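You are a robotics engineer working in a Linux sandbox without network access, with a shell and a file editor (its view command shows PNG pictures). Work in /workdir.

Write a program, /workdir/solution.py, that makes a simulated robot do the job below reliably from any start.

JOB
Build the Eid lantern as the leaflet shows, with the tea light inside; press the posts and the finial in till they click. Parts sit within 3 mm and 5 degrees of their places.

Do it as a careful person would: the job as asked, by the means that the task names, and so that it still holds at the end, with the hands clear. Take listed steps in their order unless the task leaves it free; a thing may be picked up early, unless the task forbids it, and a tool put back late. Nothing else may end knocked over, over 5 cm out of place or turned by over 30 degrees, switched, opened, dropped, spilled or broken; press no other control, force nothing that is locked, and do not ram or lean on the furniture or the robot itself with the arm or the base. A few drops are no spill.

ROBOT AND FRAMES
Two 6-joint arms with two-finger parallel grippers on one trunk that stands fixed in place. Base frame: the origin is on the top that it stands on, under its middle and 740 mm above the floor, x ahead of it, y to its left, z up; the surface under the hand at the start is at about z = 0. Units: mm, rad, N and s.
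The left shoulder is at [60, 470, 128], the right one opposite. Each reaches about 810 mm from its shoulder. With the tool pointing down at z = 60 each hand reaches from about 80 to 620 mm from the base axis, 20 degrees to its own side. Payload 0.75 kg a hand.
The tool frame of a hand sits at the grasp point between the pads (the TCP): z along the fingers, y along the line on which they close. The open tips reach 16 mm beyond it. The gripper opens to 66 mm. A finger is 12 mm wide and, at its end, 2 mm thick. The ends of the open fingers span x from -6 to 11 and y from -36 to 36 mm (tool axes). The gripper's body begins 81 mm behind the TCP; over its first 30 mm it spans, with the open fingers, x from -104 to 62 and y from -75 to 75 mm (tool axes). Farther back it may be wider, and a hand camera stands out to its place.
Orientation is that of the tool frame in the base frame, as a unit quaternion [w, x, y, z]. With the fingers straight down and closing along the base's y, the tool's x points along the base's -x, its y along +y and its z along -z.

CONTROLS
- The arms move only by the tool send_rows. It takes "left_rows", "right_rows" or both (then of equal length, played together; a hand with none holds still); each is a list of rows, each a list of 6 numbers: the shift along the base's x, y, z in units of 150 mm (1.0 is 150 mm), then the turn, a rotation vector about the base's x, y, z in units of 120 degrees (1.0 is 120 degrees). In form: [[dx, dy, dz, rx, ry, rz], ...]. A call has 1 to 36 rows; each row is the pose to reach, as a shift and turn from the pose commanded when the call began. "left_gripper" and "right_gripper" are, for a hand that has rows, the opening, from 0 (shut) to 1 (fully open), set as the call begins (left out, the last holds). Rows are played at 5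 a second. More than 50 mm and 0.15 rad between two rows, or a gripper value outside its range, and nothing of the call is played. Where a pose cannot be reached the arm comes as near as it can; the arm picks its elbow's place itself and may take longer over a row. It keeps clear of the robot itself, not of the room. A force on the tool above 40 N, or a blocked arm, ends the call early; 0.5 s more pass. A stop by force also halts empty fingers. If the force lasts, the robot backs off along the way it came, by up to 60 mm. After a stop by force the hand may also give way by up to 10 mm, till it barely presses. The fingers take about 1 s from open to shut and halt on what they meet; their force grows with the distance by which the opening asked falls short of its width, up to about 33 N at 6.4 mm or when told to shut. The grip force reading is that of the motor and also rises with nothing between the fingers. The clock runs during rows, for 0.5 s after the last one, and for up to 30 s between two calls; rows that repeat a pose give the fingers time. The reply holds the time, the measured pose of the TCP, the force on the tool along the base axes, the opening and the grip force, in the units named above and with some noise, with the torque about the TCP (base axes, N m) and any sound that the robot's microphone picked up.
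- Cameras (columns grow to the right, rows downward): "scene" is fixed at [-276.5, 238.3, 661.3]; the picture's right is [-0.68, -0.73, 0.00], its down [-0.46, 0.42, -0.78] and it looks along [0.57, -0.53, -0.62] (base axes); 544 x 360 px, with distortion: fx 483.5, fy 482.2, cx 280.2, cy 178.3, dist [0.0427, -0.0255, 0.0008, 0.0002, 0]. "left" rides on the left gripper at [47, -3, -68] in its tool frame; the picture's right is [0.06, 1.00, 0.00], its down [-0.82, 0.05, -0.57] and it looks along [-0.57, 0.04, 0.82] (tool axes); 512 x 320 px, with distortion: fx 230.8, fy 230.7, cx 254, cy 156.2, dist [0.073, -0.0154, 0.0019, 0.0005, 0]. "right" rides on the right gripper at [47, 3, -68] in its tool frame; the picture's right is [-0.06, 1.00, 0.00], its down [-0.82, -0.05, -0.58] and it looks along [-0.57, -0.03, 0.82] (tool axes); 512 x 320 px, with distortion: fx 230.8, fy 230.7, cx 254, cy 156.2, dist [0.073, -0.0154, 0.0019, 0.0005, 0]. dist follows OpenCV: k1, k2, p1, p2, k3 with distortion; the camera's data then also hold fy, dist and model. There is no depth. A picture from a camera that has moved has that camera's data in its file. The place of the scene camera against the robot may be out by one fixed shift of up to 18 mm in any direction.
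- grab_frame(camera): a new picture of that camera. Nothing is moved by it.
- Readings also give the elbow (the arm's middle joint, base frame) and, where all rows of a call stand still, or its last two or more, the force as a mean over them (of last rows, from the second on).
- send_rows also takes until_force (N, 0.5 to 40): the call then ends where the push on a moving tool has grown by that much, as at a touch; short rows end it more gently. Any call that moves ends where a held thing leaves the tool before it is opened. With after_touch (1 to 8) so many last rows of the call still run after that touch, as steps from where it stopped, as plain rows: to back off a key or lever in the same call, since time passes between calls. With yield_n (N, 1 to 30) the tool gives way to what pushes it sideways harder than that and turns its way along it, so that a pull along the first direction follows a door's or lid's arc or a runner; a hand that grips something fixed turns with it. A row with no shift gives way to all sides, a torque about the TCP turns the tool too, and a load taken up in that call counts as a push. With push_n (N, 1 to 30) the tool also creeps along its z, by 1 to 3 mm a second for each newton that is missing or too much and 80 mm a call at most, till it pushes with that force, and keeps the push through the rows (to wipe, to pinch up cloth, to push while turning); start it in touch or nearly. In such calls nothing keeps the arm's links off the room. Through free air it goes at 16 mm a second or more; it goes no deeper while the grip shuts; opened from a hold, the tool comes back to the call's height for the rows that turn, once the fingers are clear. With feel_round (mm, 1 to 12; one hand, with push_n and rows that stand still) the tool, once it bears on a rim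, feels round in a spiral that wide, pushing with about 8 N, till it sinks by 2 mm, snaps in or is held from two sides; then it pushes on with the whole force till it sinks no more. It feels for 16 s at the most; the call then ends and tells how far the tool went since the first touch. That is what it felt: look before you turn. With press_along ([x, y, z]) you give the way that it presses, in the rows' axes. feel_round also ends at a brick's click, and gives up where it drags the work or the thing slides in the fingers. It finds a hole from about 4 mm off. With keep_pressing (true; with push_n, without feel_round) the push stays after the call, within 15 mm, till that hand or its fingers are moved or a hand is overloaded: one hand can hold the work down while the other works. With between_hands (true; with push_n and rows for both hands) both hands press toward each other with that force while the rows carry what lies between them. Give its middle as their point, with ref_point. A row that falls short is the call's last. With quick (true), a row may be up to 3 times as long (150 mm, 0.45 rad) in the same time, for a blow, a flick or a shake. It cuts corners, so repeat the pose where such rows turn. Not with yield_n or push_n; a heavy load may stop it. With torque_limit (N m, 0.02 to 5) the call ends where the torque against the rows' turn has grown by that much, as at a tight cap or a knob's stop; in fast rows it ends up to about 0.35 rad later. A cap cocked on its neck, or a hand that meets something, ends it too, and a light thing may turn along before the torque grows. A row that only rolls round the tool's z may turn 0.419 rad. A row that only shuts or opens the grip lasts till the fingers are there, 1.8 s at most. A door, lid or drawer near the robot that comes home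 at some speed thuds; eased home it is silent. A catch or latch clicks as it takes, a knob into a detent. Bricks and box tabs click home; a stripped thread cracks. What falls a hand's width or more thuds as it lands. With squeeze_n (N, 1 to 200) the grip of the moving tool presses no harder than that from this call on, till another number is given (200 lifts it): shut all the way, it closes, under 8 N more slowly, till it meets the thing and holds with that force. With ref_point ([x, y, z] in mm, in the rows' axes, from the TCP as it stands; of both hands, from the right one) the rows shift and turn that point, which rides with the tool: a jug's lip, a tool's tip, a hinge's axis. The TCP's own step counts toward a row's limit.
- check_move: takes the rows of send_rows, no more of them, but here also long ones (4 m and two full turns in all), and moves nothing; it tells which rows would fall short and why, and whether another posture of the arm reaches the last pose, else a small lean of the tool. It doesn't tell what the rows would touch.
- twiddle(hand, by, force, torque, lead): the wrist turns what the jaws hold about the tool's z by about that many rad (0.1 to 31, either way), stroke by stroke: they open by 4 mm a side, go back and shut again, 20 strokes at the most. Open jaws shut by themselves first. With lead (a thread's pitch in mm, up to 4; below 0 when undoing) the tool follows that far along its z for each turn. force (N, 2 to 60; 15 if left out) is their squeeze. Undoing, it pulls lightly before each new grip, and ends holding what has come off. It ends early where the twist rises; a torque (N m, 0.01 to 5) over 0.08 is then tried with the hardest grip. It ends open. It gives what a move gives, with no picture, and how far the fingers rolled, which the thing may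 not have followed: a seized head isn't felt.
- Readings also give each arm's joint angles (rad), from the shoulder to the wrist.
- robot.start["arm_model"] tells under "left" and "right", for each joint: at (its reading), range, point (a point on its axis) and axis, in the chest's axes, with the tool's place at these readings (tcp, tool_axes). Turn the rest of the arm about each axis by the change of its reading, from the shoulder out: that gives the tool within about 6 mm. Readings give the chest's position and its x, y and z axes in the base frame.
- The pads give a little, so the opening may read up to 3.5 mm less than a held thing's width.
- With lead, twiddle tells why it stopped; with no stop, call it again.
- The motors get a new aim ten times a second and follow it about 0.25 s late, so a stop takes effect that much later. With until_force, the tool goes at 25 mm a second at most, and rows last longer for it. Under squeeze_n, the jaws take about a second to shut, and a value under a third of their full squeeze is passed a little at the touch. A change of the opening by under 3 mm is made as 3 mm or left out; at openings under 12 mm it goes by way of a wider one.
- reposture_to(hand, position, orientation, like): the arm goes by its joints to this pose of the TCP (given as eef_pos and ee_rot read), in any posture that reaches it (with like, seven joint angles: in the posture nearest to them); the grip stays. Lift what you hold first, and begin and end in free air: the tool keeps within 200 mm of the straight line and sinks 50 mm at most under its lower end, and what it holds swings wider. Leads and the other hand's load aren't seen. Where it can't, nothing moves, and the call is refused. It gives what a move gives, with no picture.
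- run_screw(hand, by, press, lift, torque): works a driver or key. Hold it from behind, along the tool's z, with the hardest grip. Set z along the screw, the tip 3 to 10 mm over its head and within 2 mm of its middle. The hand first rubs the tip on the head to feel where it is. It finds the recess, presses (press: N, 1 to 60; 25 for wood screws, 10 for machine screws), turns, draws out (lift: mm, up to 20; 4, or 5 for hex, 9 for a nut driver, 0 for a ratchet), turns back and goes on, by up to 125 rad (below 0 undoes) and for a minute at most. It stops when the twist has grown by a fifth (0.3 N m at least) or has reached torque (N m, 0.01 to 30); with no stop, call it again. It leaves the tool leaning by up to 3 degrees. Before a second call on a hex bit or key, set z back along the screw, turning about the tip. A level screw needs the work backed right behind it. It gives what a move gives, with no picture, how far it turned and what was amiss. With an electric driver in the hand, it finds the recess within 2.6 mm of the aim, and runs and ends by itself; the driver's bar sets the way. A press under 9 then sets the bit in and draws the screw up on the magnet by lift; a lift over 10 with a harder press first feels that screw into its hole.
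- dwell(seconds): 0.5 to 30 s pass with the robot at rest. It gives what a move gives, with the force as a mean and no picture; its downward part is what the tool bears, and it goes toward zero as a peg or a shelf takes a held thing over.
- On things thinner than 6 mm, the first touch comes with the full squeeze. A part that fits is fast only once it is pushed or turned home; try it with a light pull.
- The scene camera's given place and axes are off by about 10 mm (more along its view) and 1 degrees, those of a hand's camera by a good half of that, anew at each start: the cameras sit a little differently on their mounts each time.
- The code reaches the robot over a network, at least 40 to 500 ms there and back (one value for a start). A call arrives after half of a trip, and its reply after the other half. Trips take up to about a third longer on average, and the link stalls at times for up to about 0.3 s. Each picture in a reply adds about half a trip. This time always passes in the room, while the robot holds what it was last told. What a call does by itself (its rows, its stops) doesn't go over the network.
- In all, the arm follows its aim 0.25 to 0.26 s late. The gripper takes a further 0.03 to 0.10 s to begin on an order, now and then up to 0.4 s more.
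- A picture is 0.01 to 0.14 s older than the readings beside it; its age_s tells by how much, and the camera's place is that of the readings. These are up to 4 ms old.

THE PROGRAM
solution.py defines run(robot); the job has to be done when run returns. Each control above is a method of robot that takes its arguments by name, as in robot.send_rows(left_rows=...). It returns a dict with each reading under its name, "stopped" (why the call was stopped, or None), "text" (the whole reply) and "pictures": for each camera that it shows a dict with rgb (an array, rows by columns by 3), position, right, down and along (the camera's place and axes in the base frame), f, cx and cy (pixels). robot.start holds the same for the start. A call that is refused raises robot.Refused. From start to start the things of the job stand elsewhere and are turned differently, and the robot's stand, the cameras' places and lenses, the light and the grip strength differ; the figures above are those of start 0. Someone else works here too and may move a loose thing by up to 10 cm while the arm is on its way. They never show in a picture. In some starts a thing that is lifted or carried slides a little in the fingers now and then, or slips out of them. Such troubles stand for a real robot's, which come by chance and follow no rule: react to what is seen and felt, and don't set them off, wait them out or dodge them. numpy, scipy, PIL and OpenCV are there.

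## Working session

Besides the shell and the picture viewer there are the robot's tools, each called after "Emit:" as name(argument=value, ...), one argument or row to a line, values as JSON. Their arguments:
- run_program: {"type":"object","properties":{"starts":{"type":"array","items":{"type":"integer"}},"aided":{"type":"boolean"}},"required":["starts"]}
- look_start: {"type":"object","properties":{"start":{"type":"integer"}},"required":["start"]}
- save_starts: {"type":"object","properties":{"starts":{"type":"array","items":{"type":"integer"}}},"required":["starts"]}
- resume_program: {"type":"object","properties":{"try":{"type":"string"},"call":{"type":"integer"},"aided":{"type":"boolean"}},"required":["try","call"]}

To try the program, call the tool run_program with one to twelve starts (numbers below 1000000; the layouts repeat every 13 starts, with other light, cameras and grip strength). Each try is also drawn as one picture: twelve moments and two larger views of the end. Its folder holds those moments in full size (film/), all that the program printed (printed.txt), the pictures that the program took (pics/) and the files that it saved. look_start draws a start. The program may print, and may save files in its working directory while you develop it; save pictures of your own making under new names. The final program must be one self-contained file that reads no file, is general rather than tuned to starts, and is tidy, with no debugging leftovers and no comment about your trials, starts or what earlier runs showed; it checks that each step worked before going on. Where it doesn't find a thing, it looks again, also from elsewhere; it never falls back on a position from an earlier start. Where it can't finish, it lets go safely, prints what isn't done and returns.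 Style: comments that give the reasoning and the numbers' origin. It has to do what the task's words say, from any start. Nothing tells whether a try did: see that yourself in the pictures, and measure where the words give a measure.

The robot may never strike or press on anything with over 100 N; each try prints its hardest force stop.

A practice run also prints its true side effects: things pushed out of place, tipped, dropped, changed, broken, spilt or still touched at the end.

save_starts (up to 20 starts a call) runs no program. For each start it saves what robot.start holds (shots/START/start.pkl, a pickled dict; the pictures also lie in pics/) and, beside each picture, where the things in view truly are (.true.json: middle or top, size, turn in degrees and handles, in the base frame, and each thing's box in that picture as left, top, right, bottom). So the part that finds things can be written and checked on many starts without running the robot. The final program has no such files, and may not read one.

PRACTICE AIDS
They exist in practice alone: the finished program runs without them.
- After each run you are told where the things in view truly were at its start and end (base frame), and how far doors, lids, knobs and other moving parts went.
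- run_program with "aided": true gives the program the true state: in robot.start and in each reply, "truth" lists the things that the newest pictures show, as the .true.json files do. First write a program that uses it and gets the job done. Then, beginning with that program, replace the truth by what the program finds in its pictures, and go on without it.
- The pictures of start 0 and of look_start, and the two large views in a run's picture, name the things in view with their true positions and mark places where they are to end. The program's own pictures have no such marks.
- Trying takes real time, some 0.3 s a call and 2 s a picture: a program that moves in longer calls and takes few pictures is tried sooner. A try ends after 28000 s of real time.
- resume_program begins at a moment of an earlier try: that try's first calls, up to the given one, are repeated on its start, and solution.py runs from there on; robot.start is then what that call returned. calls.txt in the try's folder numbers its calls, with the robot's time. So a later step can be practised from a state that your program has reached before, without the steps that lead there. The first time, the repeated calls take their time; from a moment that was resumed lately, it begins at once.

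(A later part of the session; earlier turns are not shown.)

```bash
cd /workdir; grep -v -e '^left_' -e '^chest' $(ls -d runs/*/ | tail -1)log.txt
```

```text
left t 4.5 p [299.  419.5 259.6] lag [  7.51   8.66 -17.42  -9.66  22.09   6.42] F [ 2.5 -0.2  1.7] M [0.03, 0.01, 0.09] None
repost t 6.3 p [ 231.02 -201.24  118.61] lag [-5.4   5.16 -0.9   1.06  3.67  9.31] F [0.4 0.6 1.3] M [-0.01, 0.05, -0.04] None
t: 6.3
right_eef_pos: [234.3, -200.6, 118.4]
right_ee_rot: [0.012, -0.496, 0.868, -0.022]
right_ft_force: [0.4, 0.6, 1.3]
right_wrist_torque: [-0.01, 0.05, -0.04]
right_opening: 66.0
right_grip_force: 0.1
right_joint angles: [1.028, -0.054, 0.0, 2.012, -0.054, 1.187, 0.009]
right_elbow: [82.1, -432.9, 431.1]
settle [4.91 4.06 4.89 1.72 3.96 3.32 2.9  1.86] [-6.54  6.16  3.04 -7.47  0.76 -0.89] [ 6.27 27.04 14.21  2.13  3.56  9.33]
[[-0.6   2.01  0.01 -0.93  2.06  0.29]
 [ 1.72 -0.92  1.32  1.41 -0.87  1.11]
 [-0.7   0.28 -0.85 -0.13  0.19 -0.7 ]
 [ 1.52 -1.23  0.73  1.9  -1.29  0.5 ]]
settle [1.77 1.59 1.84 2.41 1.78 1.14 1.21 2.12] [-6.57  1.96  7.51 -8.75 -1.35 -3.82] [ 4.92 16.4  18.35  0.85  2.06  2.71]
[[-1.9   2.12  1.28 -1.73  1.88  1.14]
 [ 2.33 -0.78 -0.2   2.34 -0.8  -0.15]
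 [-1.04  1.66 -2.38 -0.98  1.58 -2.29]
 [ 0.32 -0.97  0.08  0.34 -1.    0.03]]
settle [1.77 2.08 2.51 1.85 2.19 3.49 1.47 1.58] [-6.71  6.26 -2.49 -1.35  1.86 -5.06] [ 6.33 21.81 15.68  8.25  7.5   0.65]
[[ 1.35 -0.46 -0.54  1.46 -0.57 -0.27]
 [-0.99  0.07 -0.82 -0.85 -0.06 -0.64]
 [ 0.45 -2.9  -0.48  0.12 -2.59 -0.99]
 [-0.93  2.11  0.41 -0.97  2.14  0.25]]
settle [3.03 3.12 3.64 2.48 1.32 2.31 2.38 2.51] [-4.61  6.11 -3.44 -5.24  0.55 -1.04] [ 7.99 19.77 13.74  4.36  7.34  5.4 ]
[[ 0.27 -0.73 -1.81  0.07 -0.48 -1.83]
 [-1.4   0.04 -0.34 -1.1  -0.34 -0.61]
 [ 1.72 -0.29 -0.13  1.84 -0.45  0.34]
 [-1.37  1.27 -0.08 -1.32  1.22 -0.37]]
settle [3.02 1.84 2.98 2.22 1.31 2.4  3.31 2.17] [-4.74  6.75 -0.38 -6.3  -2.35 -3.89] [ 4.52 22.59 15.62  3.3   4.77  6.74]
[[ 0.31  0.02  0.47  0.2   0.29  0.79]
 [-1.65  0.87 -0.79 -1.57  0.68 -1.34]
 [ 2.08 -0.61 -0.6   2.05 -0.54 -0.04]
 [-1.   -0.26  0.24 -0.96 -0.34  0.1 ]]
down 25 t 93.8 p [ 240.11 -189.97   24.87] lag [ 0.92  7.23 -1.34 -1.92  1.57 -5.6 ] F [ 0.7 -0.6  0.4] M [-0.03, -0.02, 0.05] None
down 20 t 95.0 p [ 240.09 -189.95   20.06] lag [-7.56  6.87 -1.07  5.45  0.78  2.53] F [0.1 1.6 1.5] M [-0.02, 0.05, -0.08] None
down 17 t 96.3 p [ 238.57 -190.     16.32] lag [2.17 7.61 0.85 1.64 0.43 1.15] F [-0.2  1.2  0.8] M [0.04, 0.01, -0.02] None
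down 15 t 97.5 p [ 241.37 -190.38   15.82] lag [ 2.71  5.5   0.49  0.93  0.48 -5.92] F [-0.1  0.5  1. ] M [-0.06, 0.03, 0.01] None
down 14 t 98.8 p [ 241.19 -190.41   15.27] lag [  0.4    2.83  -0.84 -11.72   3.87  -2.81] F [ 0.9 -1.8  4.7] M [-0.01, -0.03, 0.08] None
down 13 t 100.0 p [ 241.21 -190.3    15.28] lag [-11.01  -2.46  -3.14 -12.43   9.47   2.66] F [ 1.3 -4.  10.2] M [-0.11, 0.0, 0.02] None
down 12 t 101.2 p [ 241.31 -190.3    15.28] lag [-14.47  -9.97  -6.63 -13.14  18.45   3.06] F [ 0.9 -5.6 22.1] M [-0.31, 0.13, -0.03] None
down 11 t 102.4 p [ 241.21 -190.3    15.18] lag [-17.68 -19.74 -10.79 -13.87  30.37   3.76] F [ -1.  -10.1  31.6] M [-0.49, 0.25, 0.04] None
down 10 t 103.7 p [ 239.82 -189.66   15.34] lag [0. 0. 0. 0. 0. 0.] F [ 0.  -0.6 -0.2] M [0.01, 0.03, 0.04] stopped in row 2 (right hand): the force on the tool passed its limit at 44 N (the readings are from after the stop); the commanded pose is now the measured one
levers [[-276.72  177.64    0.  ]
 [ -65.   -107.56 -328.71]
 [-212.91 -352.3  -220.08]
 [-140.82   78.18   -6.65]
 [-102.49 -185.88    4.26]
 [  -5.21    3.92   -0.28]] q [ 1.03  0.17  2.13 -0.06  0.83 -0.01]
[0, 0.02, 0.02, 0, 0, 0] t 105.2 p [ 239.83 -189.64   15.26] lag [ -1.06 -20.26 -19.23   2.32  -1.5    0.17] F [ 0.89  2.29 14.32] M [-0.17, 0.1, 0.05] None
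[0, 0.04, 0.04, 0, 0, 0] t 106.9 p [ 239.77 -189.63   15.27] lag [ -2.35 -42.32 -36.22   5.62  -6.25  -3.22] F [ 2.02  4.54 29.96] M [-0.23, 0.16, 0.02] None
[0, 0.06, 0.04, 0, 0, 0] t 108.2 p [ 239.97 -189.73   15.37] lag [0. 0. 0. 0. 0. 0.] F [-0.15  4.31 37.21] M [0.0, 0.03, -0.03] stopped in row 3 (right hand): the force on the tool passed its limit at 44 N (the readings are from after the stop); the commanded pose is now the measured one
[0, 0.06, 0.06, 0, 0, 0] t 109.7 p [ 239.86 -189.8    15.32] lag [0. 0. 0. 0. 0. 0.] F [ 4.56  7.99 33.83] M [0.01, 0.02, 0.02] stopped in row 4 (right hand): the force on the tool passed its limit at 44 N (the readings are from after the stop); the commanded pose is now the measured one
[0, 0.08, 0.06, 0, 0, 0] t 111.2 p [ 239.86 -189.8    15.32] lag [0. 0. 0. 0. 0. 0.] F [ 1.91  4.96 39.02] M [0.01, 0.06, 0.01] stopped in row 4 (right hand): the force on the tool passed its limit at 49 N (the readings are from after the stop); the commanded pose is now the measured one
[0, 0.08, 0.08, 0, 0, 0] t 112.6 p [ 239.89 -189.77   15.35] lag [0. 0. 0. 0. 0. 0.] F [ 4.61  9.25 42.01] M [-0.01, 0.05, 0.0] stopped in row 4 (right hand): the force on the tool passed its limit at 48 N (the readings are from after the stop); the commanded pose is now the measured one
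[0.03, 0.08, 0.08, 0, 0, 0] t 114.1 p [ 239.64 -189.69   15.36] lag [0. 0. 0. 0. 0. 0.] F [ 8.57  5.85 40.02] M [-0.01, 0.01, 0.04] stopped in row 4 (right hand): the force on the tool passed its limit at 57 N (the readings are from after the stop); the commanded pose is now the measured one
[0, 0.08, 0.08, 0, 0, 0] t 115.5 p [ 239.67 -189.62   15.31] lag [0. 0. 0. 0. 0. 0.] F [ 5.29  7.51 39.97] M [0.0, 0.06, -0.04] stopped in row 4 (right hand): the force on the tool passed its limit at 50 N (the readings are from after the stop); the commanded pose is now the measured one
[0, 0.08, 0.08, 0, 0.03, 0] t 117.0 p [ 239.74 -189.75   15.29] lag [0. 0. 0. 0. 0. 0.] F [ 8.14 11.63 38.13] M [0.01, 0.04, -0.02] stopped in row 4 (right hand): the force on the tool passed its limit at 47 N (the readings are from after the stop); the commanded pose is now the measured one
[0, 0.08, 0.08, 0, 0, 0] t 118.5 p [ 239.66 -189.74   15.3 ] lag [0. 0. 0. 0. 0. 0.] F [ 5.28  6.37 44.57] M [0.03, 0.02, 0.02] stopped in row 4 (right hand): the force on the tool passed its limit at 60 N (the readings are from after the stop); the commanded pose is now the measured one
[0, 0.08, 0.08, 0.04, 0, 0] t 119.9 p [ 240.04 -189.99   15.37] lag [0. 0. 0. 0. 0. 0.] F [ 7.44  5.21 41.37] M [-0.01, 0.04, 0.01] stopped in row 4 (right hand): the force on the tool passed its limit at 52 N (the readings are from after the stop); the commanded pose is now the measured one
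[0, 0.08, 0.08, 0, 0, 0] t 121.4 p [ 239.81 -189.82   15.38] lag [0. 0. 0. 0. 0. 0.] F [ 4.46  8.52 40.1 ] M [0.03, -0.01, -0.02] stopped in row 4 (right hand): the force on the tool passed its limit at 52 N (the readings are from after the stop); the commanded pose is now the measured one
[0, 0.04, 0.04, 0, 0, 0] t 123.0 p [ 239.51 -189.62   15.38] lag [ -3.1  -44.81 -33.01   8.87 -10.59   1.15] F [ 3.28  5.78 23.81] M [-0.05, 0.08, -0.16] None
[0, 0, 0, 0, 0, 0] t 124.6 p [ 238.89 -190.95   15.5 ] lag [-3.68 -2.94  3.64  8.76  2.32 -9.58] F [-0.37 -0.57  0.15] M [0.05, -0.02, -0.05] None
up t 127.0 p [ 241.46 -184.27  100.92] lag [ -3.64  20.     0.04   9.78   4.41 -11.53] F [ 0.1  0.5 -0.7] M [0.06, -0.05, 0.04] None
```

```bash
cd /workdir && ls -la . src runs tmp | head -120 && cat build.sh && cat devhooks.py
```

```text
.:
total 124
drwxr-xr-x  9 agent agent  4096 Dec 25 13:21 .
drwxr-xr-x 22 root  root   4096 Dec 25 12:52 ..
drwxr-xr-x  2 agent agent  4096 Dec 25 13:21 __pycache__
-rwxr-xr-x  1 agent agent   272 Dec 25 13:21 build.sh
-rw-r--r--  1 agent agent  1197 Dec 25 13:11 dev.py
-rw-r--r--  1 agent agent   867 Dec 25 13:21 devhooks.py
-rw-r--r--  1 agent agent  2015 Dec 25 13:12 geofit.py
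-rw-r--r--  1 agent agent  1339 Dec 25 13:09 kin.py
-rw-r--r--  1 agent agent  1897 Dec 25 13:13 m_base.py
-rw-r--r--  1 agent agent  1416 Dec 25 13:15 m_common.py
-rw-r--r--  1 agent agent  1844 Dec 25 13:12 m_finger.py
-rw-r--r--  1 agent agent  1186 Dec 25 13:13 m_kin.py
-rw-r--r--  1 agent agent  1701 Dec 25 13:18 m_rack.py
drwxr-xr-x  2 agent agent  4096 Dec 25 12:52 pics
-rw-r--r--  1 agent agent  1129 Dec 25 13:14 plot.py
drwxr-xr-x  7 agent agent  4096 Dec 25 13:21 runs
-rw-r--r--  1 agent agent   791 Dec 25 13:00 sheet.py
drwxr-xr-x 22 agent agent  4096 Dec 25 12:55 shots
-rw-r--r--  1 agent agent 34876 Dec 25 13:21 solution.py
drwxr-xr-x  2 agent agent  4096 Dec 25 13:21 src
drwxr-xr-x  3 agent agent  4096 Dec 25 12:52 start0
drwxr-xr-x  2 agent agent  4096 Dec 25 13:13 tmp
-rw-r--r--  1 agent agent  1902 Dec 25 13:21 x_press.py

runs:
total 28
drwxr-xr-x 7 agent agent 4096 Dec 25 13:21 .
drwxr-xr-x 9 agent agent 4096 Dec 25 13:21 ..
drwxr-xr-x 3 agent agent 4096 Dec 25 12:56 002_start4
drwxr-xr-x 4 agent agent 4096 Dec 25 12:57 003_start0
drwxr-xr-x 4 agent agent 4096 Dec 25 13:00 004_start0
drwxr-xr-x 4 agent agent 4096 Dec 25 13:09 005_start0
drwxr-xr-x 4 agent agent 4096 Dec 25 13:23 006_start0

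src:
total 48
drwxr-xr-x 2 agent agent  4096 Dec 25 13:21 .
drwxr-xr-x 9 agent agent  4096 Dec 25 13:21 ..
-rw-r--r-- 1 agent agent  1643 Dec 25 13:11 a_head.py
-rw-r--r-- 1 agent agent 15169 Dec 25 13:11 b_vision.py
-rw-r--r-- 1 agent agent  4099 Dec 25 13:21 c_shapes.py
-rw-r--r-- 1 agent agent 11196 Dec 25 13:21 d_arm.py

tmp:
total 12884
drwxr-xr-x 2 agent agent    4096 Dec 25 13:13 .
drwxr-xr-x 9 agent agent    4096 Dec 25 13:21 ..
-rw-r--r-- 1 agent agent 2961109 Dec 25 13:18 a.png
-rw-r--r-- 1 agent agent 1135479 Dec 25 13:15 b.png
-rw-r--r-- 1 agent agent 3546095 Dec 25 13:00 c.png
-rw-r--r-- 1 agent agent 1682352 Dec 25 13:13 kin0.pkl
-rw-r--r-- 1 agent agent 1733766 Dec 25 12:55 sc0.png
-rw-r--r-- 1 agent agent 2116397 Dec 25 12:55 sc1.png
#!/bin/bash
# build.sh [experiment file]: with a file, a development build; without, the final program
cd /workdir
if [ -n "$1" ]; then cat src/*.py devhooks.py "$@" > solution.py; else cat src/*.py > solution.py; fi
python3 -m py_compile solution.py && wc -l solution.py


# ======== development only
import pickle, os, time, traceback
np.set_printoptions(precision=2, suppress=True, linewidth=200)
class Rec:
    def __init__(s, robot): s.r=robot; s.start=robot.start; s.Refused=robot.Refused; s.n=0; s.calls=[]; s.truth=robot.start.get('truth'); s.t=0
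    def __getattr__(s,name):
        if name.startswith('__'): raise AttributeError(name)
        def call(**kw):
            s.n+=1; r=getattr(s.r,name)(**kw)
            if r.get('truth'): s.truth=r['truth']
            s.t=r.get('t',s.t)
            s.calls.append((name,kw,{k:v for k,v in r.items() if k!='pictures'}))
            return r
        return call
LOG=open('log.txt','w')
def log(*a): print(*a,file=LOG,flush=True)
def true_pose(robot,name,k=0):
    t=[t for t in robot.start['truth'] if t['name']==name][k]
    return flat(t['centre'][0],t['centre'][1],t['yaw']*DEG)
```

```bash
cd /workdir && cat src/a_head.py src/b_vision.py
```

```text
import cv2
import numpy as np
from scipy.spatial import ConvexHull
from scipy.spatial.transform import Rotation


# ---------------------------------------------------------------- rigid motions (4 x 4, mm and rad)

X, Y, Z = np.eye(3)
DEG = np.pi / 180


def pose(R=None, p=(0, 0, 0)):
    T = np.eye(4)
    if R is not None:
        T[:3, :3] = R
    T[:3, 3] = p
    return T


def shift(x=0.0, y=0.0, z=0.0):
    return pose(p=(x, y, z))


def turn(rotvec):
    return pose(cv2.Rodrigues(np.array(rotvec, float))[0])


def flat(x, y, yaw, z=0.0):
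    """An upright pose."""
    return shift(x, y, z) @ turn(Z * yaw)


def nudge(v):
    """The pose for six numbers: a shift and a rotation vector."""
    return pose(turn(v[3:6])[:3, :3], v[:3])


def six(T):
    return np.r_[T[:3, 3], Rotation.from_matrix(T[:3, :3]).as_rotvec()]


def inv(T):
    return pose(T[:3, :3].T, -T[:3, :3].T @ T[:3, 3])


def apply(T, points):
    return np.asarray(points, float) @ T[:3, :3].T + T[:3, 3]


def unit(v):
    return v / np.maximum(np.linalg.norm(v, axis=-1, keepdims=True), 1e-12)


def wrap(angle, period=2 * np.pi):
    return (angle + period / 2) % period - period / 2


def yaw_of(T):
    return np.arctan2(T[1, 0] - T[0, 1], T[0, 0] + T[1, 1])


def tilt_of(T):
    return np.arccos(np.clip(T[2, 2], -1, 1))


def gap(A, B):
    """The shift and the rotation vector, in the outer frame's axes, that take pose A to pose B."""
    return np.r_[B[:3, 3] - A[:3, 3], Rotation.from_matrix(B[:3, :3] @ A[:3, :3].T).as_rotvec()]


def moved(T, v):
    """The reverse of gap()."""
    return pose(turn(v[3:])[:3, :3] @ T[:3, :3], T[:3, 3] + v[:3])


# ---------------------------------------------------------------- pictures and colours

# Colours as (log R/G, log B/G) in a picture balanced on the table top, with how far they stray
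# between light and shade. Hue survives shading far better than brightness does.
TABLE_HUE = np.array([0.10, -0.215])
COLOURS = {
    "gold": ((0.25, -0.85), (0.13, 0.27)),
    "green": ((-0.52, -0.20), (0.20, 0.16)),
    "purple": ((0.42, 0.70), (0.20, 0.28)),
    "felt": ((-0.07, 0.13), (0.07, 0.11)),
    "wood": ((0.25, -0.33), (0.10, 0.15)),
    "white": ((0.01, -0.04), (0.045, 0.075)),
    "black": ((0.01, -0.02), (0.15, 0.2)),
    "any": ((0.0, 0.0), (1e3, 1e3)),
}
COLOUR_NAMES = list(COLOURS)
HUE_MEAN = np.array([COLOURS[n][0] for n in COLOUR_NAMES])
HUE_SPREAD = np.array([COLOURS[n][1] for n in COLOUR_NAMES])


def hue(rgb):
    """Log colour ratios; the offset of 4 grey levels keeps the grain of dark pixels from ruling."""
    logs = np.log(rgb + 4.0)
    return np.stack([logs[..., 0] - logs[..., 1], logs[..., 2] - logs[..., 1]], -1)


def likeness(rgb, colour):
    """0 to 1: how well pixels fit a colour (an index, or an array of them that broadcasts)."""
    like = np.exp(-0.5 * (((hue(rgb) - HUE_MEAN[colour]) / HUE_SPREAD[colour]) ** 2).sum(-1))
    dark = np.clip((95 - rgb.max(-1)) / 35, 0, 1)
    return np.where(colour == COLOUR_NAMES.index("black"), like * dark, like)


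def table_gains(pictures):
    """Channel gains that give the table top, the commonest bright warm hue, its standard colour."""
    pixels = np.vstack([cv2.blur(rgb, (5, 5))[:110:3, ::3].reshape(-1, 3) for rgb in pictures]).astype(float)
    hues = hue(pixels)
    near = (pixels[:, 1] > 80) & (np.abs(hues - TABLE_HUE) < (0.17, 0.15)).all(1)
    if near.sum() < 200:
        return np.ones(3)
    centre = np.median(hues[near], 0)
    for _ in range(6):
        inner = near & (np.abs(hues - centre) < 0.06).all(1)
        if inner.sum() > 50:
            centre = hues[inner].mean(0)
    red, blue = np.exp(TABLE_HUE - centre)
    return np.array([red, 1, blue]) * np.clip(150 / np.median(pixels[near, 1]), 0.7, 1.4)


class Picture:
    """One picture with its lens. `read` is the camera's pose as the robot gives it."""

    def __init__(self, data, gains=1.0):
        self.rgb = (data["rgb"] * gains).astype(np.float32)
        self.size = np.array(self.rgb.shape[1::-1])
        self.focal = np.array([data["f"], data.get("fy", data["f"])])
        self.centre = np.array([data["cx"], data["cy"]])
        self.dist = np.array(data.get("dist", np.zeros(5)), float)
        axes = np.array([data["right"], data["down"], data["along"]]).T
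        self.read = pose(Rotation.from_matrix(axes).as_matrix(), data["position"])
        self._maps = {}

    def project(self, points):
        """Camera-frame points to pixels. Far outside the view the lens polynomial is held still."""
        xy = points[..., :2] / np.maximum(points[..., 2:], 1.0)
        x, y = xy[..., 0], xy[..., 1]
        r2 = np.minimum(x * x + y * y, 2.5)
        k1, k2, p1, p2, k3 = self.dist
        radial = 1 + r2 * (k1 + r2 * (k2 + r2 * k3))
        xs, ys = np.clip(x, -2, 2), np.clip(y, -2, 2)
        bent = np.stack([x * radial + 2 * p1 * xs * ys + p2 * (r2 + 2 * xs * xs),
                         y * radial + p1 * (r2 + 2 * ys * ys) + 2 * p2 * xs * ys], -1)
        return bent * self.focal + self.centre

    def rays(self, pixels):
        """Pixels to camera-frame directions with z = 1."""
        K = np.array([[self.focal[0], 0, self.centre[0]], [0, self.focal[1], self.centre[1]], [0, 0, 1]])
        xy = cv2.undistortPoints(np.array(pixels, float).reshape(-1, 1, 2), K, self.dist)[:, 0]
        return np.c_[xy, np.ones(len(xy))]

    def inside(self, pixels, margin=0):
        return ((pixels >= margin) & (pixels <= self.size - 1 - margin)).all(-1)

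    def sample(self, pixels, image=None):
        image = self.rgb if image is None else image
        grid = pixels.reshape(pixels.shape[0], -1, 2).astype(np.float32)
        out = cv2.remap(image, grid, None, cv2.INTER_LINEAR, borderMode=cv2.BORDER_REPLICATE)
        return out.reshape(pixels.shape[:-1] + image.shape[2:])

    def map(self, colour):
        """The likeness of every pixel to a named colour."""
        if colour not in self._maps:
            smooth = cv2.GaussianBlur(self.rgb, (0, 0), 0.8)
            self._maps[colour] = likeness(smooth, COLOUR_NAMES.index(colour)).astype(np.float32)
        return self._maps[colour]


# ---------------------------------------------------------------- shapes: edges to look for, solids that hide

class Shape:
    """A rigid thing. Each edge has two sides, each a face's (normal, way into the face, colour)."""

    def __init__(self):
        self.edges, self.solids, self.corners = [], [], np.zeros((0, 3))
        self._table = None

    def solid(self, points):
        """A convex block that hides what lies behind it."""
        points = np.array(points, float)
        self.solids.append((np.unique(ConvexHull(points).equations.round(4), axis=0), points))
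        self.corners = np.vstack([self.corners, points])
        return self

    def mesh(self, faces, creases=False):
        """Edges from (corners, colour) faces, anticlockwise from outside. An edge between two faces of
        one colour counts only where it is an outline, unless `creases` says that shading shows it."""
        sides = {}
        for corners, colour in faces:
            corners = np.array(corners, float)
            normal = unit(np.cross(corners - corners[0], np.roll(corners, -1, 0) - corners[0]).sum(0))
            for a, b in zip(corners, np.roll(corners, -1, 0)):
                key = tuple(sorted([tuple(a.round(3)), tuple(b.round(3))]))
                sides.setdefault(key, []).append((normal, unit(np.cross(normal, b - a)), colour))
        for (a, b), both in sides.items():
            if len(both) == 2 and a != b:
                self.edges.append((a, b, both[0], both[1], creases or both[0][2] != both[1][2]))
        return self

    def stack(self, rings, colours, hides=True, creases=False):
        """A body through rings of corners, from the bottom up. `colours` names the bottom, each band
        and the top; a bottom or top named None is left open, so that its rim is not looked for."""
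        rings = [np.array(r, float) for r in rings]
        faces = [(rings[0][::-1], colours[0]), (rings[-1], colours[-1])]
        for low, high, colour in zip(rings, rings[1:], colours[1:]):
            n = len(low)
            faces += [([low[i], low[(i + 1) % n], high[(i + 1) % n], high[i]], colour) for i in range(n)]
            if hides and abs(high - low)[:, 2].max() > 0:
                self.solid(np.vstack([low, high]))
        return self.mesh([f for f in faces if f[1]], creases)

    def line(self, a, b, normal, way, colour, other="any"):
        """A border on a flat face: `colour` lies on the side that `way` points to."""
        normal, way = np.array(normal, float), np.array(way, float)
        self.edges.append((a, b, (normal, way, colour), (normal, -way, other), True))
        return self

    def table(self):
        if self._table is None:
            t = {"a": [e[0] for e in self.edges], "b": [e[1] for e in self.edges],
                 "normal": [(e[2][0], e[3][0]) for e in self.edges],
                 "way": [(e[2][1], e[3][1]) for e in self.edges],
                 "colour": [[COLOUR_NAMES.index(side[2]) for side in e[2:4]] for e in self.edges],
                 "crease": [e[4] for e in self.edges]}
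            self._table = {k: np.array(v) for k, v in t.items()}
        return self._table

    def hides(self, eye, points, margin):
        """Which points (own frame) lie behind this shape, grown by `margin` mm, as seen from `eye`."""
        hidden = np.zeros(len(points), bool)
        ray = points - eye
        for planes, _ in self.solids:
            height = planes[:, :3] @ eye + planes[:, 3] - margin
            rate = ray @ planes[:, :3].T
            t = -height / np.where(np.abs(rate) < 1e-9, 1e-9, rate)
            enter = np.where(rate < 0, t, 0).max(1)
            hidden |= enter < np.where(rate >= 0, t, 1).min(1).clip(max=1)
        return hidden


def square(half, z, half_y=None, at=(0, 0)):
    half_y = half if half_y is None else half_y
    return [(at[0] + sx * half, at[1] + sy * half_y, z) for sx, sy in ((-1, -1), (1, -1), (1, 1), (-1, 1))]


def circle(radius, z, n=24):
    angles = np.arange(n) * 2 * np.pi / n
    radius *= 1 + (1 - np.cos(np.pi / n)) / 2  # corners outside by as much as the flats are inside
    return np.c_[radius * np.cos(angles), radius * np.sin(angles), np.full(n, float(z))]


class Marks:
    """Points on the edges of one shape that show in one picture, some 3 px apart."""

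    def __init__(self, picture, shape, T, others, step=3.0):
        t = shape.table()
        eye = inv(T)[:3, 3]
        sight = unit(eye - (t["a"] + t["b"]) / 2)
        facing = np.einsum("ejk,ek->ej", t["normal"], sight)
        shows = facing > 0
        both = shows.all(1)
        edge = np.flatnonzero(shows.any(1) & (~both | t["crease"]))
        ends = picture.project(apply(T, np.stack([t["a"][edge], t["b"][edge]])))
        count = np.clip(np.linalg.norm(ends[1] - ends[0], axis=1) / step + 0.5, 1, 70).astype(int)
        along = np.concatenate([(np.arange(n) + 0.5) / n for n in count] or [[]])[:, None]
        edge = np.repeat(edge, count)
        side = np.where(both, 0, shows[:, 1])[edge]
        points = t["a"][edge] * (1 - along) + t["b"][edge] * along
        seen = apply(T, points)
        pixel = picture.project(seen)
        tangent = unit(picture.project(apply(T, points + 0.1 * unit(t["b"] - t["a"])[edge])) - pixel)
        normal = tangent[:, ::-1] * (1, -1)
        inward = picture.project(apply(T, points + 0.1 * t["way"][edge, side])) - pixel
        normal *= np.where((normal * inward).sum(1) > 0, -1, 1)[:, None]
        keep = (seen[:, 2] > 15) & picture.inside(pixel, 3) & ~shape.hides(eye, points, -0.25)
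        # An edge is left out within 3 px of a nearer thing, whose own outline would be taken for it.
        for other, U in others:
            if keep.any():
                to_other = inv(U)
                depth = max(np.linalg.norm(apply(U, other.corners), axis=1).min(), 40)
                nearer = seen[keep] - 4 * unit(seen[keep])
                keep[keep] = ~other.hides(to_other[:3, 3], apply(to_other, nearer), 3 * depth / picture.focal[0])
        self.picture, self.points, self.pixel = picture, points[keep], pixel[keep]
        self.normal, self.edge = normal[keep], edge[keep]
        self.inner = t["colour"][edge, side][keep]
        self.outer = np.where(both[edge], t["colour"][edge, 1], COLOUR_NAMES.index("any"))[keep]

    def search(self, reach):
        """Along each mark's normal, rate every half pixel as a step from its inner to its outer colour."""
        self.steps = np.arange(-reach - 2, reach + 2.01, 0.5)
        if not len(self.points):
            self.rating = self.peak = np.zeros((0, len(self.steps) - 8))
            self.steps = self.steps[4:-4]
            return self
        line = self.pixel[:, None] + self.steps[None, :, None] * self.normal[:, None]
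        aside = (self.normal[:, ::-1] * (1, -1))[:, None]
        profile = sum(self.picture.sample(line + k * aside) for k in (-1, 0, 1)) / 3
        slope = np.linalg.norm(profile[:, 3:] + profile[:, 2:-1] - profile[:, 1:-2] - profile[:, :-3], axis=2)
        slope = (slope[:, 1:] + slope[:, :-1]) / 4
        before, here, after = slope[:, 1:-3], slope[:, 2:-2], slope[:, 3:-1]
        near, far = profile[:, :-8], profile[:, 8:]
        inner, outer = self.inner[:, None], self.outer[:, None]
        fits = np.sqrt(likeness(near, inner) * likeness(far, outer))
        ends = np.where(inner == outer, 1, 1 - 0.8 * likeness(far, inner))
        self.steps = self.steps[4:-4]
        # 8 grey levels per pixel is well above the grain and below the faintest real edge.
        self.rating = here ** 2 / (here ** 2 + 8.0 ** 2) * fits * ends * self.picture.inside(line[:, 4:-4], 2)
        self.rating *= (here >= before) & (here > after)
        self.peak = self.steps + 0.25 * (after - before) / np.maximum(2 * here - before - after, 1e-6)
        return self

    def offsets(self, T):
        return ((self.picture.project(apply(T, self.points)) - self.pixel) * self.normal).sum(1)

    def choose(self, T, width):
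        """For each mark the best rated step near where pose T puts it: its place and its weight."""
        if not len(self.points):
            return np.zeros(0), np.zeros(0)
        weight = self.rating / (1 + ((self.peak - self.offsets(T)[:, None]) / width) ** 2) ** 2
        best = weight.argmax(1)
        rows = np.arange(len(best))
        return self.peak[rows, best], weight[rows, best]


class Fit:
    """Moves parameters till the edges of shapes lie on the edges in pictures.

    `scene(x)` lists (picture, shape, pose in the camera's frame, whether to fit it); things in one
    picture hide each other. `spread` is how far each parameter is expected to lie from `prior`.
    After the fit, `found[i]` is the share of item i's marks with a matching edge, `count[i]` the
    number of its marks, and `cov` the covariance of `x`.
    """

    PIXEL_SIGMA = 0.6  # generous, since the errors of neighbouring marks are not independent

    def __init__(self, scene, start, spread, reaches=(8, 4, 2), prior=None):
        x = np.array(start, float)
        prior = x.copy() if prior is None else np.array(prior, float)
        spread = np.array(spread, float)
        stiff = np.linalg.inv(spread) if spread.ndim == 2 else np.diag(spread ** -2.0)
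        delta = np.minimum(np.diag(stiff) ** -0.5 * 0.01, 1e-3)
        for reach in reaches:
            items = scene(x)
            self.marks = {i: Marks(pic, shape, T, [(o[1], o[2]) for j, o in enumerate(items)
                                                   if j != i and o[0] is pic and o[1].solids]).search(reach)
                          for i, (pic, shape, T, wanted) in enumerate(items) if wanted}
            now = self._offsets(items)
            slopes = np.stack([(self._offsets(scene(x + d)) - now) / d.sum() for d in np.diag(delta)], 1)
            for width in np.array([0.8, 0.6, 0.45, 0.35]) * reach:
                chosen = [m.choose(items[i][2], max(width, 0.8)) for i, m in self.marks.items()]
                goal, weight = (np.concatenate(c) for c in zip(*chosen))
                weighted = slopes.T * weight / max(self.PIXEL_SIGMA, 0.15 * reach) ** 2
                self.cov = np.linalg.inv(weighted @ slopes + stiff)
                x = x + self.cov @ (weighted @ (goal - self._offsets(items)) + stiff @ (prior - x))
                items = scene(x)
        self.x, self.items, self.found, self.count = x, items, {}, {}
        for i, m in self.marks.items():
            self.count[i] = len(m.points)
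            self.found[i] = (m.choose(items[i][2], 1.5)[1] > 0.15).sum() / max(len(m.points), 1)

    def _offsets(self, items):
        return np.concatenate([m.offsets(items[i][2]) for i, m in self.marks.items()])
```

```bash
cd /workdir && cat src/c_shapes.py src/d_arm.py
```

```text
# ---------------------------------------------------------------- the things (mm, measured in close-up pictures)

def finger_shape(side):
    """One finger in the tool frame, with its tip's inner face on y = 0: a wedge and its wide root."""
    def points(*p):
        return np.array(p, float) * (1, side, 1)
    near, far, outer = points((9.1, -0.2, 12.9), (-0.8, -0.2, 12.9), (9.1, 1.6, 12.9))
    outer_back, far_back = points((18.6, 22.6, -35), (-18.3, 4.7, -35))
    shape = Shape().line(outer, outer_back, (1, 0, -0.3), -side * Y, "black")
    shape.line(far, far_back, (0, -side, -0.3), X, "black").line(near, far, (0, -side, -0.3), -Z, "black")
    shape.solid(points((9, 0, 12.8), (-0.7, 0, 12.8), (9, 1.5, 12.8), (-0.7, 1.5, 12.8),
                       (19.5, 5.3, -40), (19.5, 24.6, -40), (-30, 8.3, -68), (-30, 34, -68)))
    return shape.solid(points(*[(x, y, z) for x, z in ((19.5, -40), (25, -44), (27, -54), (22, -66), (0, -66))
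                                for y in (6, 27)]))


FINGERS = [(side, finger_shape(side)) for side in (1, -1)]
FINGERTIP = np.array([4.2, 0, 12.9])


def fingers_in(picture, camera_in_tool, opening, wanted=False):
    return [(picture, shape, inv(camera_in_tool) @ shift(y=side * opening / 2), wanted) for side, shape in FINGERS]


def find_mount(pictures, nominal):
    """The camera's true place on the hand, from the outline of the fully open fingers."""
    def scene(x):
        return [item for p in pictures for item in fingers_in(p, nominal @ nudge(x), 66.0, True)]
    fits = [Fit(scene, [0, 0, ahead, 0, 0, 0], [4, 4, 9] + [0.5 * DEG] * 3, (30, 20, 12, 6, 3, 2), np.zeros(6))
            for ahead in (0, -14, 14)]
    best = max(fits, key=lambda f: min(f.found.values()))
    return nominal @ nudge(best.x), min(best.found.values())


BASE_TOP = 18.0
SOCKETS = [(42.0 * sx, 42.0 * sy) for sx, sy in ((1, 1), (1, -1), (-1, 1), (-1, -1))]
POST_LENGTH, PEG_LENGTH = 100.0, 12.0
POST_TOP = BASE_TOP + POST_LENGTH
PANEL_WIDTH, PANEL_HEIGHT, PANEL_THICKNESS = 75.0, 97.0, 2.0
RACK_POSTS = [shift(x, y, 21) for y in (-40, -95) for x in (28, -28)]
RACK_PANELS = [shift(0, y, 8) for y in (12, 46, 80, 114)]


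def base_shape():
    shape = Shape().stack([square(57, 0), square(57, BASE_TOP)], [None, "green", "green"])
    for socket in SOCKETS:
        mouth = np.array(square(7.1, BASE_TOP, at=socket))
        for a, b in zip(mouth, np.roll(mouth, -1, 0)):
            shape.line(a, b, Z, np.cross(unit(b - a), Z), "green")
    ring = [circle(23.1, BASE_TOP), circle(23.1, 22), circle(19.8, 22), circle(19.8, BASE_TOP)]
    return shape.stack(ring, [None, "gold", "gold", "gold", None], hides=False)


def post_shape():
    """16 mm square with a groove 3 wide and 4 deep in each face; the origin is at its shoulder."""
    face = np.array([(7.9, -7.9, 0), (7.9, -1.5, 0), (4, -1.5, 0), (4, 1.5, 0), (7.9, 1.5, 0)])
    outline = np.vstack([apply(turn(Z * k * np.pi / 2), face) for k in range(4)])
    shape = Shape().stack([outline, outline + POST_LENGTH * Z], ["gold"] * 3, hides=False)
    for half, at in [(4, (0, 0))] + [(3.2, (4.7 * sx, 4.7 * sy)) for sx in (1, -1) for sy in (1, -1)]:
        shape.solid(square(half, 0, at=at) + square(half, POST_LENGTH, at=at))
    return shape


def rack_shape():
    shape = Shape().stack([square(62.5, z, 135) for z in (0, 7.7)], [None, "wood", "felt"])
    shape.stack([square(45.9, z, 44.8, (0, -67.5)) for z in (7.7, 21)], ["wood"] * 3)
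    return shape.stack([square(45.9, z, 63.9, (0, 63)) for z in (7.7, 21)], ["wood"] * 3)


def panel_shape(colour):
    """Printed on both faces (x across, z up from its foot), with white cut edges."""
    low, high = (square(PANEL_WIDTH / 2, z, PANEL_THICKNESS / 2) for z in (0, PANEL_HEIGHT))
    walls = [([low[i], low[(i + 1) % 4], high[(i + 1) % 4], high[i]], ("white" if i % 2 else colour))
             for i in range(4)]
    return Shape().mesh(walls + [(low[::-1], "white"), (high, "white")]).solid(low + high)


BASE, POST, RACK = base_shape(), post_shape(), rack_shape()
PANELS = {colour: panel_shape(colour) for colour in ("purple", "green")}


# ---------------------------------------------------------------- the arm

class Trouble(Exception):
    """A step did not work; the text says what was seen or felt."""


def about_z(angle):
    c, s = np.cos(angle), np.sin(angle)
    return np.array([[c, -s, 0], [s, c, 0], [0, 0, 1]])


def about_y(angle):
    c, s = np.cos(angle), np.sin(angle)
    return np.array([[c, 0, s], [0, 1, 0], [-s, 0, c]])


def aimed(heading, lean=0.0):
    """Fingers down with the camera looking toward `heading`; `lean` swings the tips that way."""
    return pose(about_z(heading) @ about_y(np.pi - lean))


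class Arm:
    """One arm: waist, shoulder, elbow, forearm roll, wrist pitch and wrist roll, all 0 when it points up.

    Poses handed in and out are true ones: the readings corrected by `errors`, which the pictures teach.
    """

    # Each motor sticks till its aim is this far ahead (rad; half the width of its loop when moved to
    # and fro), and gravity holds it this far beyond the aim. Both are only first guesses.
    STICK = np.array([7, 13, 9, 12, 3.5, 6]) * 1e-3
    DROOP = np.array([0, 0, 20, 0, -8, 0]) * 1e-3
    # N m per rad, from pressing on the table.
    STIFFNESS = np.array([100, 100, 100, 50, 50, 10.0])
    # Joint zero errors (6), sag of joints 2 to 5 under the hand's weight (4), the hand's seat (6).
    ERROR_SPREAD = np.r_[0.2 * DEG, [1.5 * DEG] * 2, [3 * DEG] * 3, [0.6 * DEG] * 4, [1.5] * 3, [0.3 * DEG] * 3]

    def __init__(self, robot, side):
        self.robot, self.side = robot, side
        model = robot.start["arm_model"][side]
        _, shoulder, _, elbow, _, wrist, _ = np.array(model["point"])
        self.shoulder = shoulder + robot.start["chest position"]
        self.upper, self.fore = np.linalg.norm(elbow - shoulder), np.linalg.norm(wrist - elbow)
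        self.hand = np.linalg.norm(model["tcp"] - wrist)
        outward = unit((wrist - shoulder) * (1, 1, 0))
        self.crook = np.arctan2((elbow - shoulder) @ outward, (elbow - shoulder)[2]) - model["at"][1]
        # Kept 0.08 rad off the stops, and off the straight elbow, where the arm loses its way out.
        self.limits = np.delete(model["range"], 2, 0) + (0.08, -0.08)
        self.limits[2, 0] = 0.55
        self.errors = np.zeros(len(self.ERROR_SPREAD))
        self.q = np.zeros(6)
        self.q[4] = 1.0
        self._take(robot.start)
        self.lag = {1: self.DROOP - self.STICK, -1: self.DROOP + self.STICK}
        self.aim = self.q - self.DROOP
        self.gains, self.mount, self._mounts = 1.0, None, []
        self.sounds, self.stopped = "", None

    # ---- kinematics

    def frames(self, q):
        """The read pose of the tool, the joints' axes and a point on each."""
        waist = about_z(q[0])
        elbow = self.shoulder + waist @ about_y(q[1] + self.crook)[:, 2] * self.upper
        forearm = waist @ about_y(q[1] + q[2])
        wrist = elbow + forearm[:, 2] * self.fore
        rolled = forearm @ about_z(q[3])
        R = rolled @ about_y(q[4]) @ about_z(q[5])
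        axes = np.array([Z, waist[:, 1], waist[:, 1], forearm[:, 2], rolled[:, 1], R[:, 2]])
        points = np.array([self.shoulder, self.shoulder, elbow, wrist, wrist, wrist])
        return pose(R, wrist + R[:, 2] * self.hand), axes, points

    def levers(self, q, point):
        """How far `point`, riding with the tool, moves per rad of each joint (6 x 3)."""
        _, axes, points = self.frames(q)
        return np.cross(axes, point - points)

    def inverse(self, T, near):
        """The joints for a read pose, in the wrist posture nearest to `near`; None if out of reach."""
        x, y, z = T[:3, 3] - T[:3, 2] * self.hand - self.shoulder
        span, a, b = np.linalg.norm((x, y, z)), self.upper, self.fore
        if not abs(a - b) < span < a + b:
            return None
        waist, slant = np.arctan2(y, x), np.arctan2(np.hypot(x, y), z)
        shoulder = slant - np.arccos((a * a + span * span - b * b) / (2 * a * span)) - self.crook
        forearm = slant + np.arccos((b * b + span * span - a * a) / (2 * b * span))
        W = (about_z(waist) @ about_y(forearm)).T @ T[:3, :3]
        options = [np.array([waist, shoulder, forearm - shoulder, np.arctan2(s * W[1, 2], s * W[0, 2]),
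                             s * tilt_of(W), np.arctan2(s * W[2, 1], -s * W[2, 0])]) for s in (1, -1)]
        return min(options, key=lambda q: abs(q[3] - near[3]) + abs(q[4] - near[4]))

    def tool(self, q=None, errors=None):
        """The true pose of the tool."""
        q, errors = self.q if q is None else q, self.errors if errors is None else errors
        T, axes, points = self.frames(q)
        arms = T[:3, 3] - 100 * T[:3, 2] - points  # to the hand's centre of mass
        weight = (axes[:, 1] * arms[:, 0] - axes[:, 0] * arms[:, 1]) / 300
        true = q + errors[:6]
        true[1:5] += errors[6:10] * weight[1:5]
        return self.frames(true)[0] @ nudge(errors[10:])

    def joints_for(self, T, near=None):
        """The readings at which the tool is truly at T; None if the arm can't get there."""
        q, goal = self.q if near is None else near, T
        for _ in range(4):
            goal = T @ inv(self.tool(q)) @ self.frames(q)[0]
            q = self.inverse(goal, q)
            if q is None:
                return None
        return q if ((q > self.limits[:, 0]) & (q < self.limits[:, 1])).all() else None

    # ---- moving

    def _take(self, reply):
        w, x, y, z = reply[self.side + "_ee_rot"]
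        self.read = pose(Rotation.from_quat([x, y, z, w]).as_matrix(), reply[self.side + "_eef_pos"])
        self.q = self.inverse(self.read, self.q)
        self.opening = reply[self.side + "_opening"]
        self.force = np.array(reply.get(self.side + "_mean force", reply[self.side + "_ft_force"]))

    def send(self, aims, opening=None, **options):
        """Play joint aims as rows. Returns False if the robot ended the call early."""
        for first in range(0, len(aims), 36):
            begin = self.frames(self.aim)[0]
            chunk = aims[first:first + 36]
            rows = [(gap(begin, self.frames(aim)[0]) / np.repeat([150, 120 * DEG], 3)).tolist() for aim in chunk]
            if opening is not None:
                options[self.side + "_gripper"] = float(np.clip(opening / 66, 0, 1))
            reply = self.robot.send_rows(**{self.side + "_rows": rows}, **options)
            self._take(reply)
            self.reply, self.stopped = reply, reply["stopped"]
            self.aim = np.array(chunk[-1])
            if self.stopped:
                self.aim = self.q.copy()
                return False
        return True

    def follow(self, path, rest=1, **options):
        """Lead the joints through `path`, each aim ahead by what that joint needs in its direction."""
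        way, aims, last = np.zeros(6), [], self.q
        start, lag = self.q, self.q - self.aim
        for q in path:
            # Under 0.4 mrad a step is lost in the readings' noise, and the joint is left alone.
            going = np.abs(q - last) > 4e-4
            way = np.where(going, np.sign(q - last), way)
            last = np.where(going, q, last)
            aims.append(last - np.where(way > 0, self.lag[1], np.where(way < 0, self.lag[-1], lag)))
        if not self.send(self._filled(aims) + aims[-1:] * rest, **options):
            return False
        return self._learn(start, way) or True

    def _learn(self, start, way):
        """A long move shows how the droop has changed, a short one how far the joint sticks."""
        change = self.q - self.aim - np.where(way > 0, self.lag[1], self.lag[-1])
        both = np.clip(np.abs(self.q - start) / 0.1, 0.3, 1)
        for sign in (1, -1):
            self.lag[sign] = self.lag[sign] + change * np.where(way == sign, 1, both) * (way != 0)
        middle, half = (self.lag[-1] + self.lag[1]) / 2, (self.lag[-1] - self.lag[1]) / 2
        excess = np.clip(half, 0.4 * self.STICK, 2 * self.STICK) - half
        self.lag = {1: middle - half - 2 * excess * (way < 0), -1: middle + half + 2 * excess * (way > 0)}

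    def _filled(self, aims):
        """Put rows in between where two aims are farther apart than a row may be (50 mm, 0.15 rad)."""
        rows, last = [], self.aim
        for aim in aims:
            step = gap(self.frames(last)[0], self.frames(aim)[0])
            n = int(max(np.linalg.norm(step[:3]) / 46, np.linalg.norm(step[3:]) / 0.14)) + 1
            rows += [last + (aim - last) * k / n for k in range(1, n + 1)]
            last = aim
        return rows

    def swing(self, goal, speed=35.0, **options):
        """To the joints `goal`, all joints at once, at up to `speed` mm a row."""
        probe = [self.frames(self.q + (goal - self.q) * s)[0] for s in np.linspace(0, 1, 9)]
        steps = np.array([gap(a, b) for a, b in zip(probe, probe[1:])])
        rows = max(np.linalg.norm(steps[:, :3], axis=1).max() / speed, np.linalg.norm(steps[:, 3:], axis=1).max() / 0.12)
        return self.follow([self.q + (goal - self.q) * s for s in eased(8 * rows)], **options)

    def line_to(self, T, speed=20.0):
        """The joints along a straight way to T."""
        here = self.tool()
        step = gap(here, T)
        path = [self.q]
        for s in eased(max(np.linalg.norm(step[:3]) / speed, np.linalg.norm(step[3:]) / 0.1)):
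            path.append(self.joints_for(moved(here, step * s), path[-1]))
            if path[-1] is None:
                raise Trouble(f"the {self.side} hand cannot reach {T[:3, 3].round()}")
        return path[1:]

    def straight(self, T, speed=20.0, **options):
        return self.follow(self.line_to(T, speed), **options)

    def miss(self, T, points):
        """How far the worst of `points` (tool frame) is from where it would be with the tool at T."""
        return np.linalg.norm(apply(self.tool(), points) - apply(T, points), axis=1).max()

    def settle(self, T, within=1.0, points=((0, 0, 10), (0, 0, 60)), tries=5):
        for _ in range(tries):
            if self.miss(T, points) < within or not self.straight(T):
                break
        return self.miss(T, points)

    def grip(self, opening, wait=4, **options):
        return self.send([self.aim] * wait, opening, **options)

    # ---- seeing

    def look(self):
        """A picture from this hand, with the joints at which it was taken."""
        picture = Picture(self.robot.grab_frame(camera=self.side)["pictures"][self.side], self.gains)
        # The camera's pose is given with more digits than the tool's, so it tells the joints better.
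        self._mounts.append(six(inv(self.read) @ picture.read))
        self.nominal_mount = nudge(np.mean(self._mounts, 0))
        self.q = picture.q = self.inverse(picture.read @ inv(self.nominal_mount), self.q)
        picture.opening = self.opening
        return picture

    def camera(self, picture, errors=None):
        return self.tool(picture.q, errors) @ self.mount


def eased(rows):
    """Shares of a way for about that many full-speed rows, starting and ending gently."""
    n = int(np.ceil(rows))
    weights = np.ones(max(n, 1)) if n < 3 else np.r_[0.3, 0.7, np.ones(n - 2), 0.7, 0.3]
    return np.cumsum(weights) / weights.sum()
```

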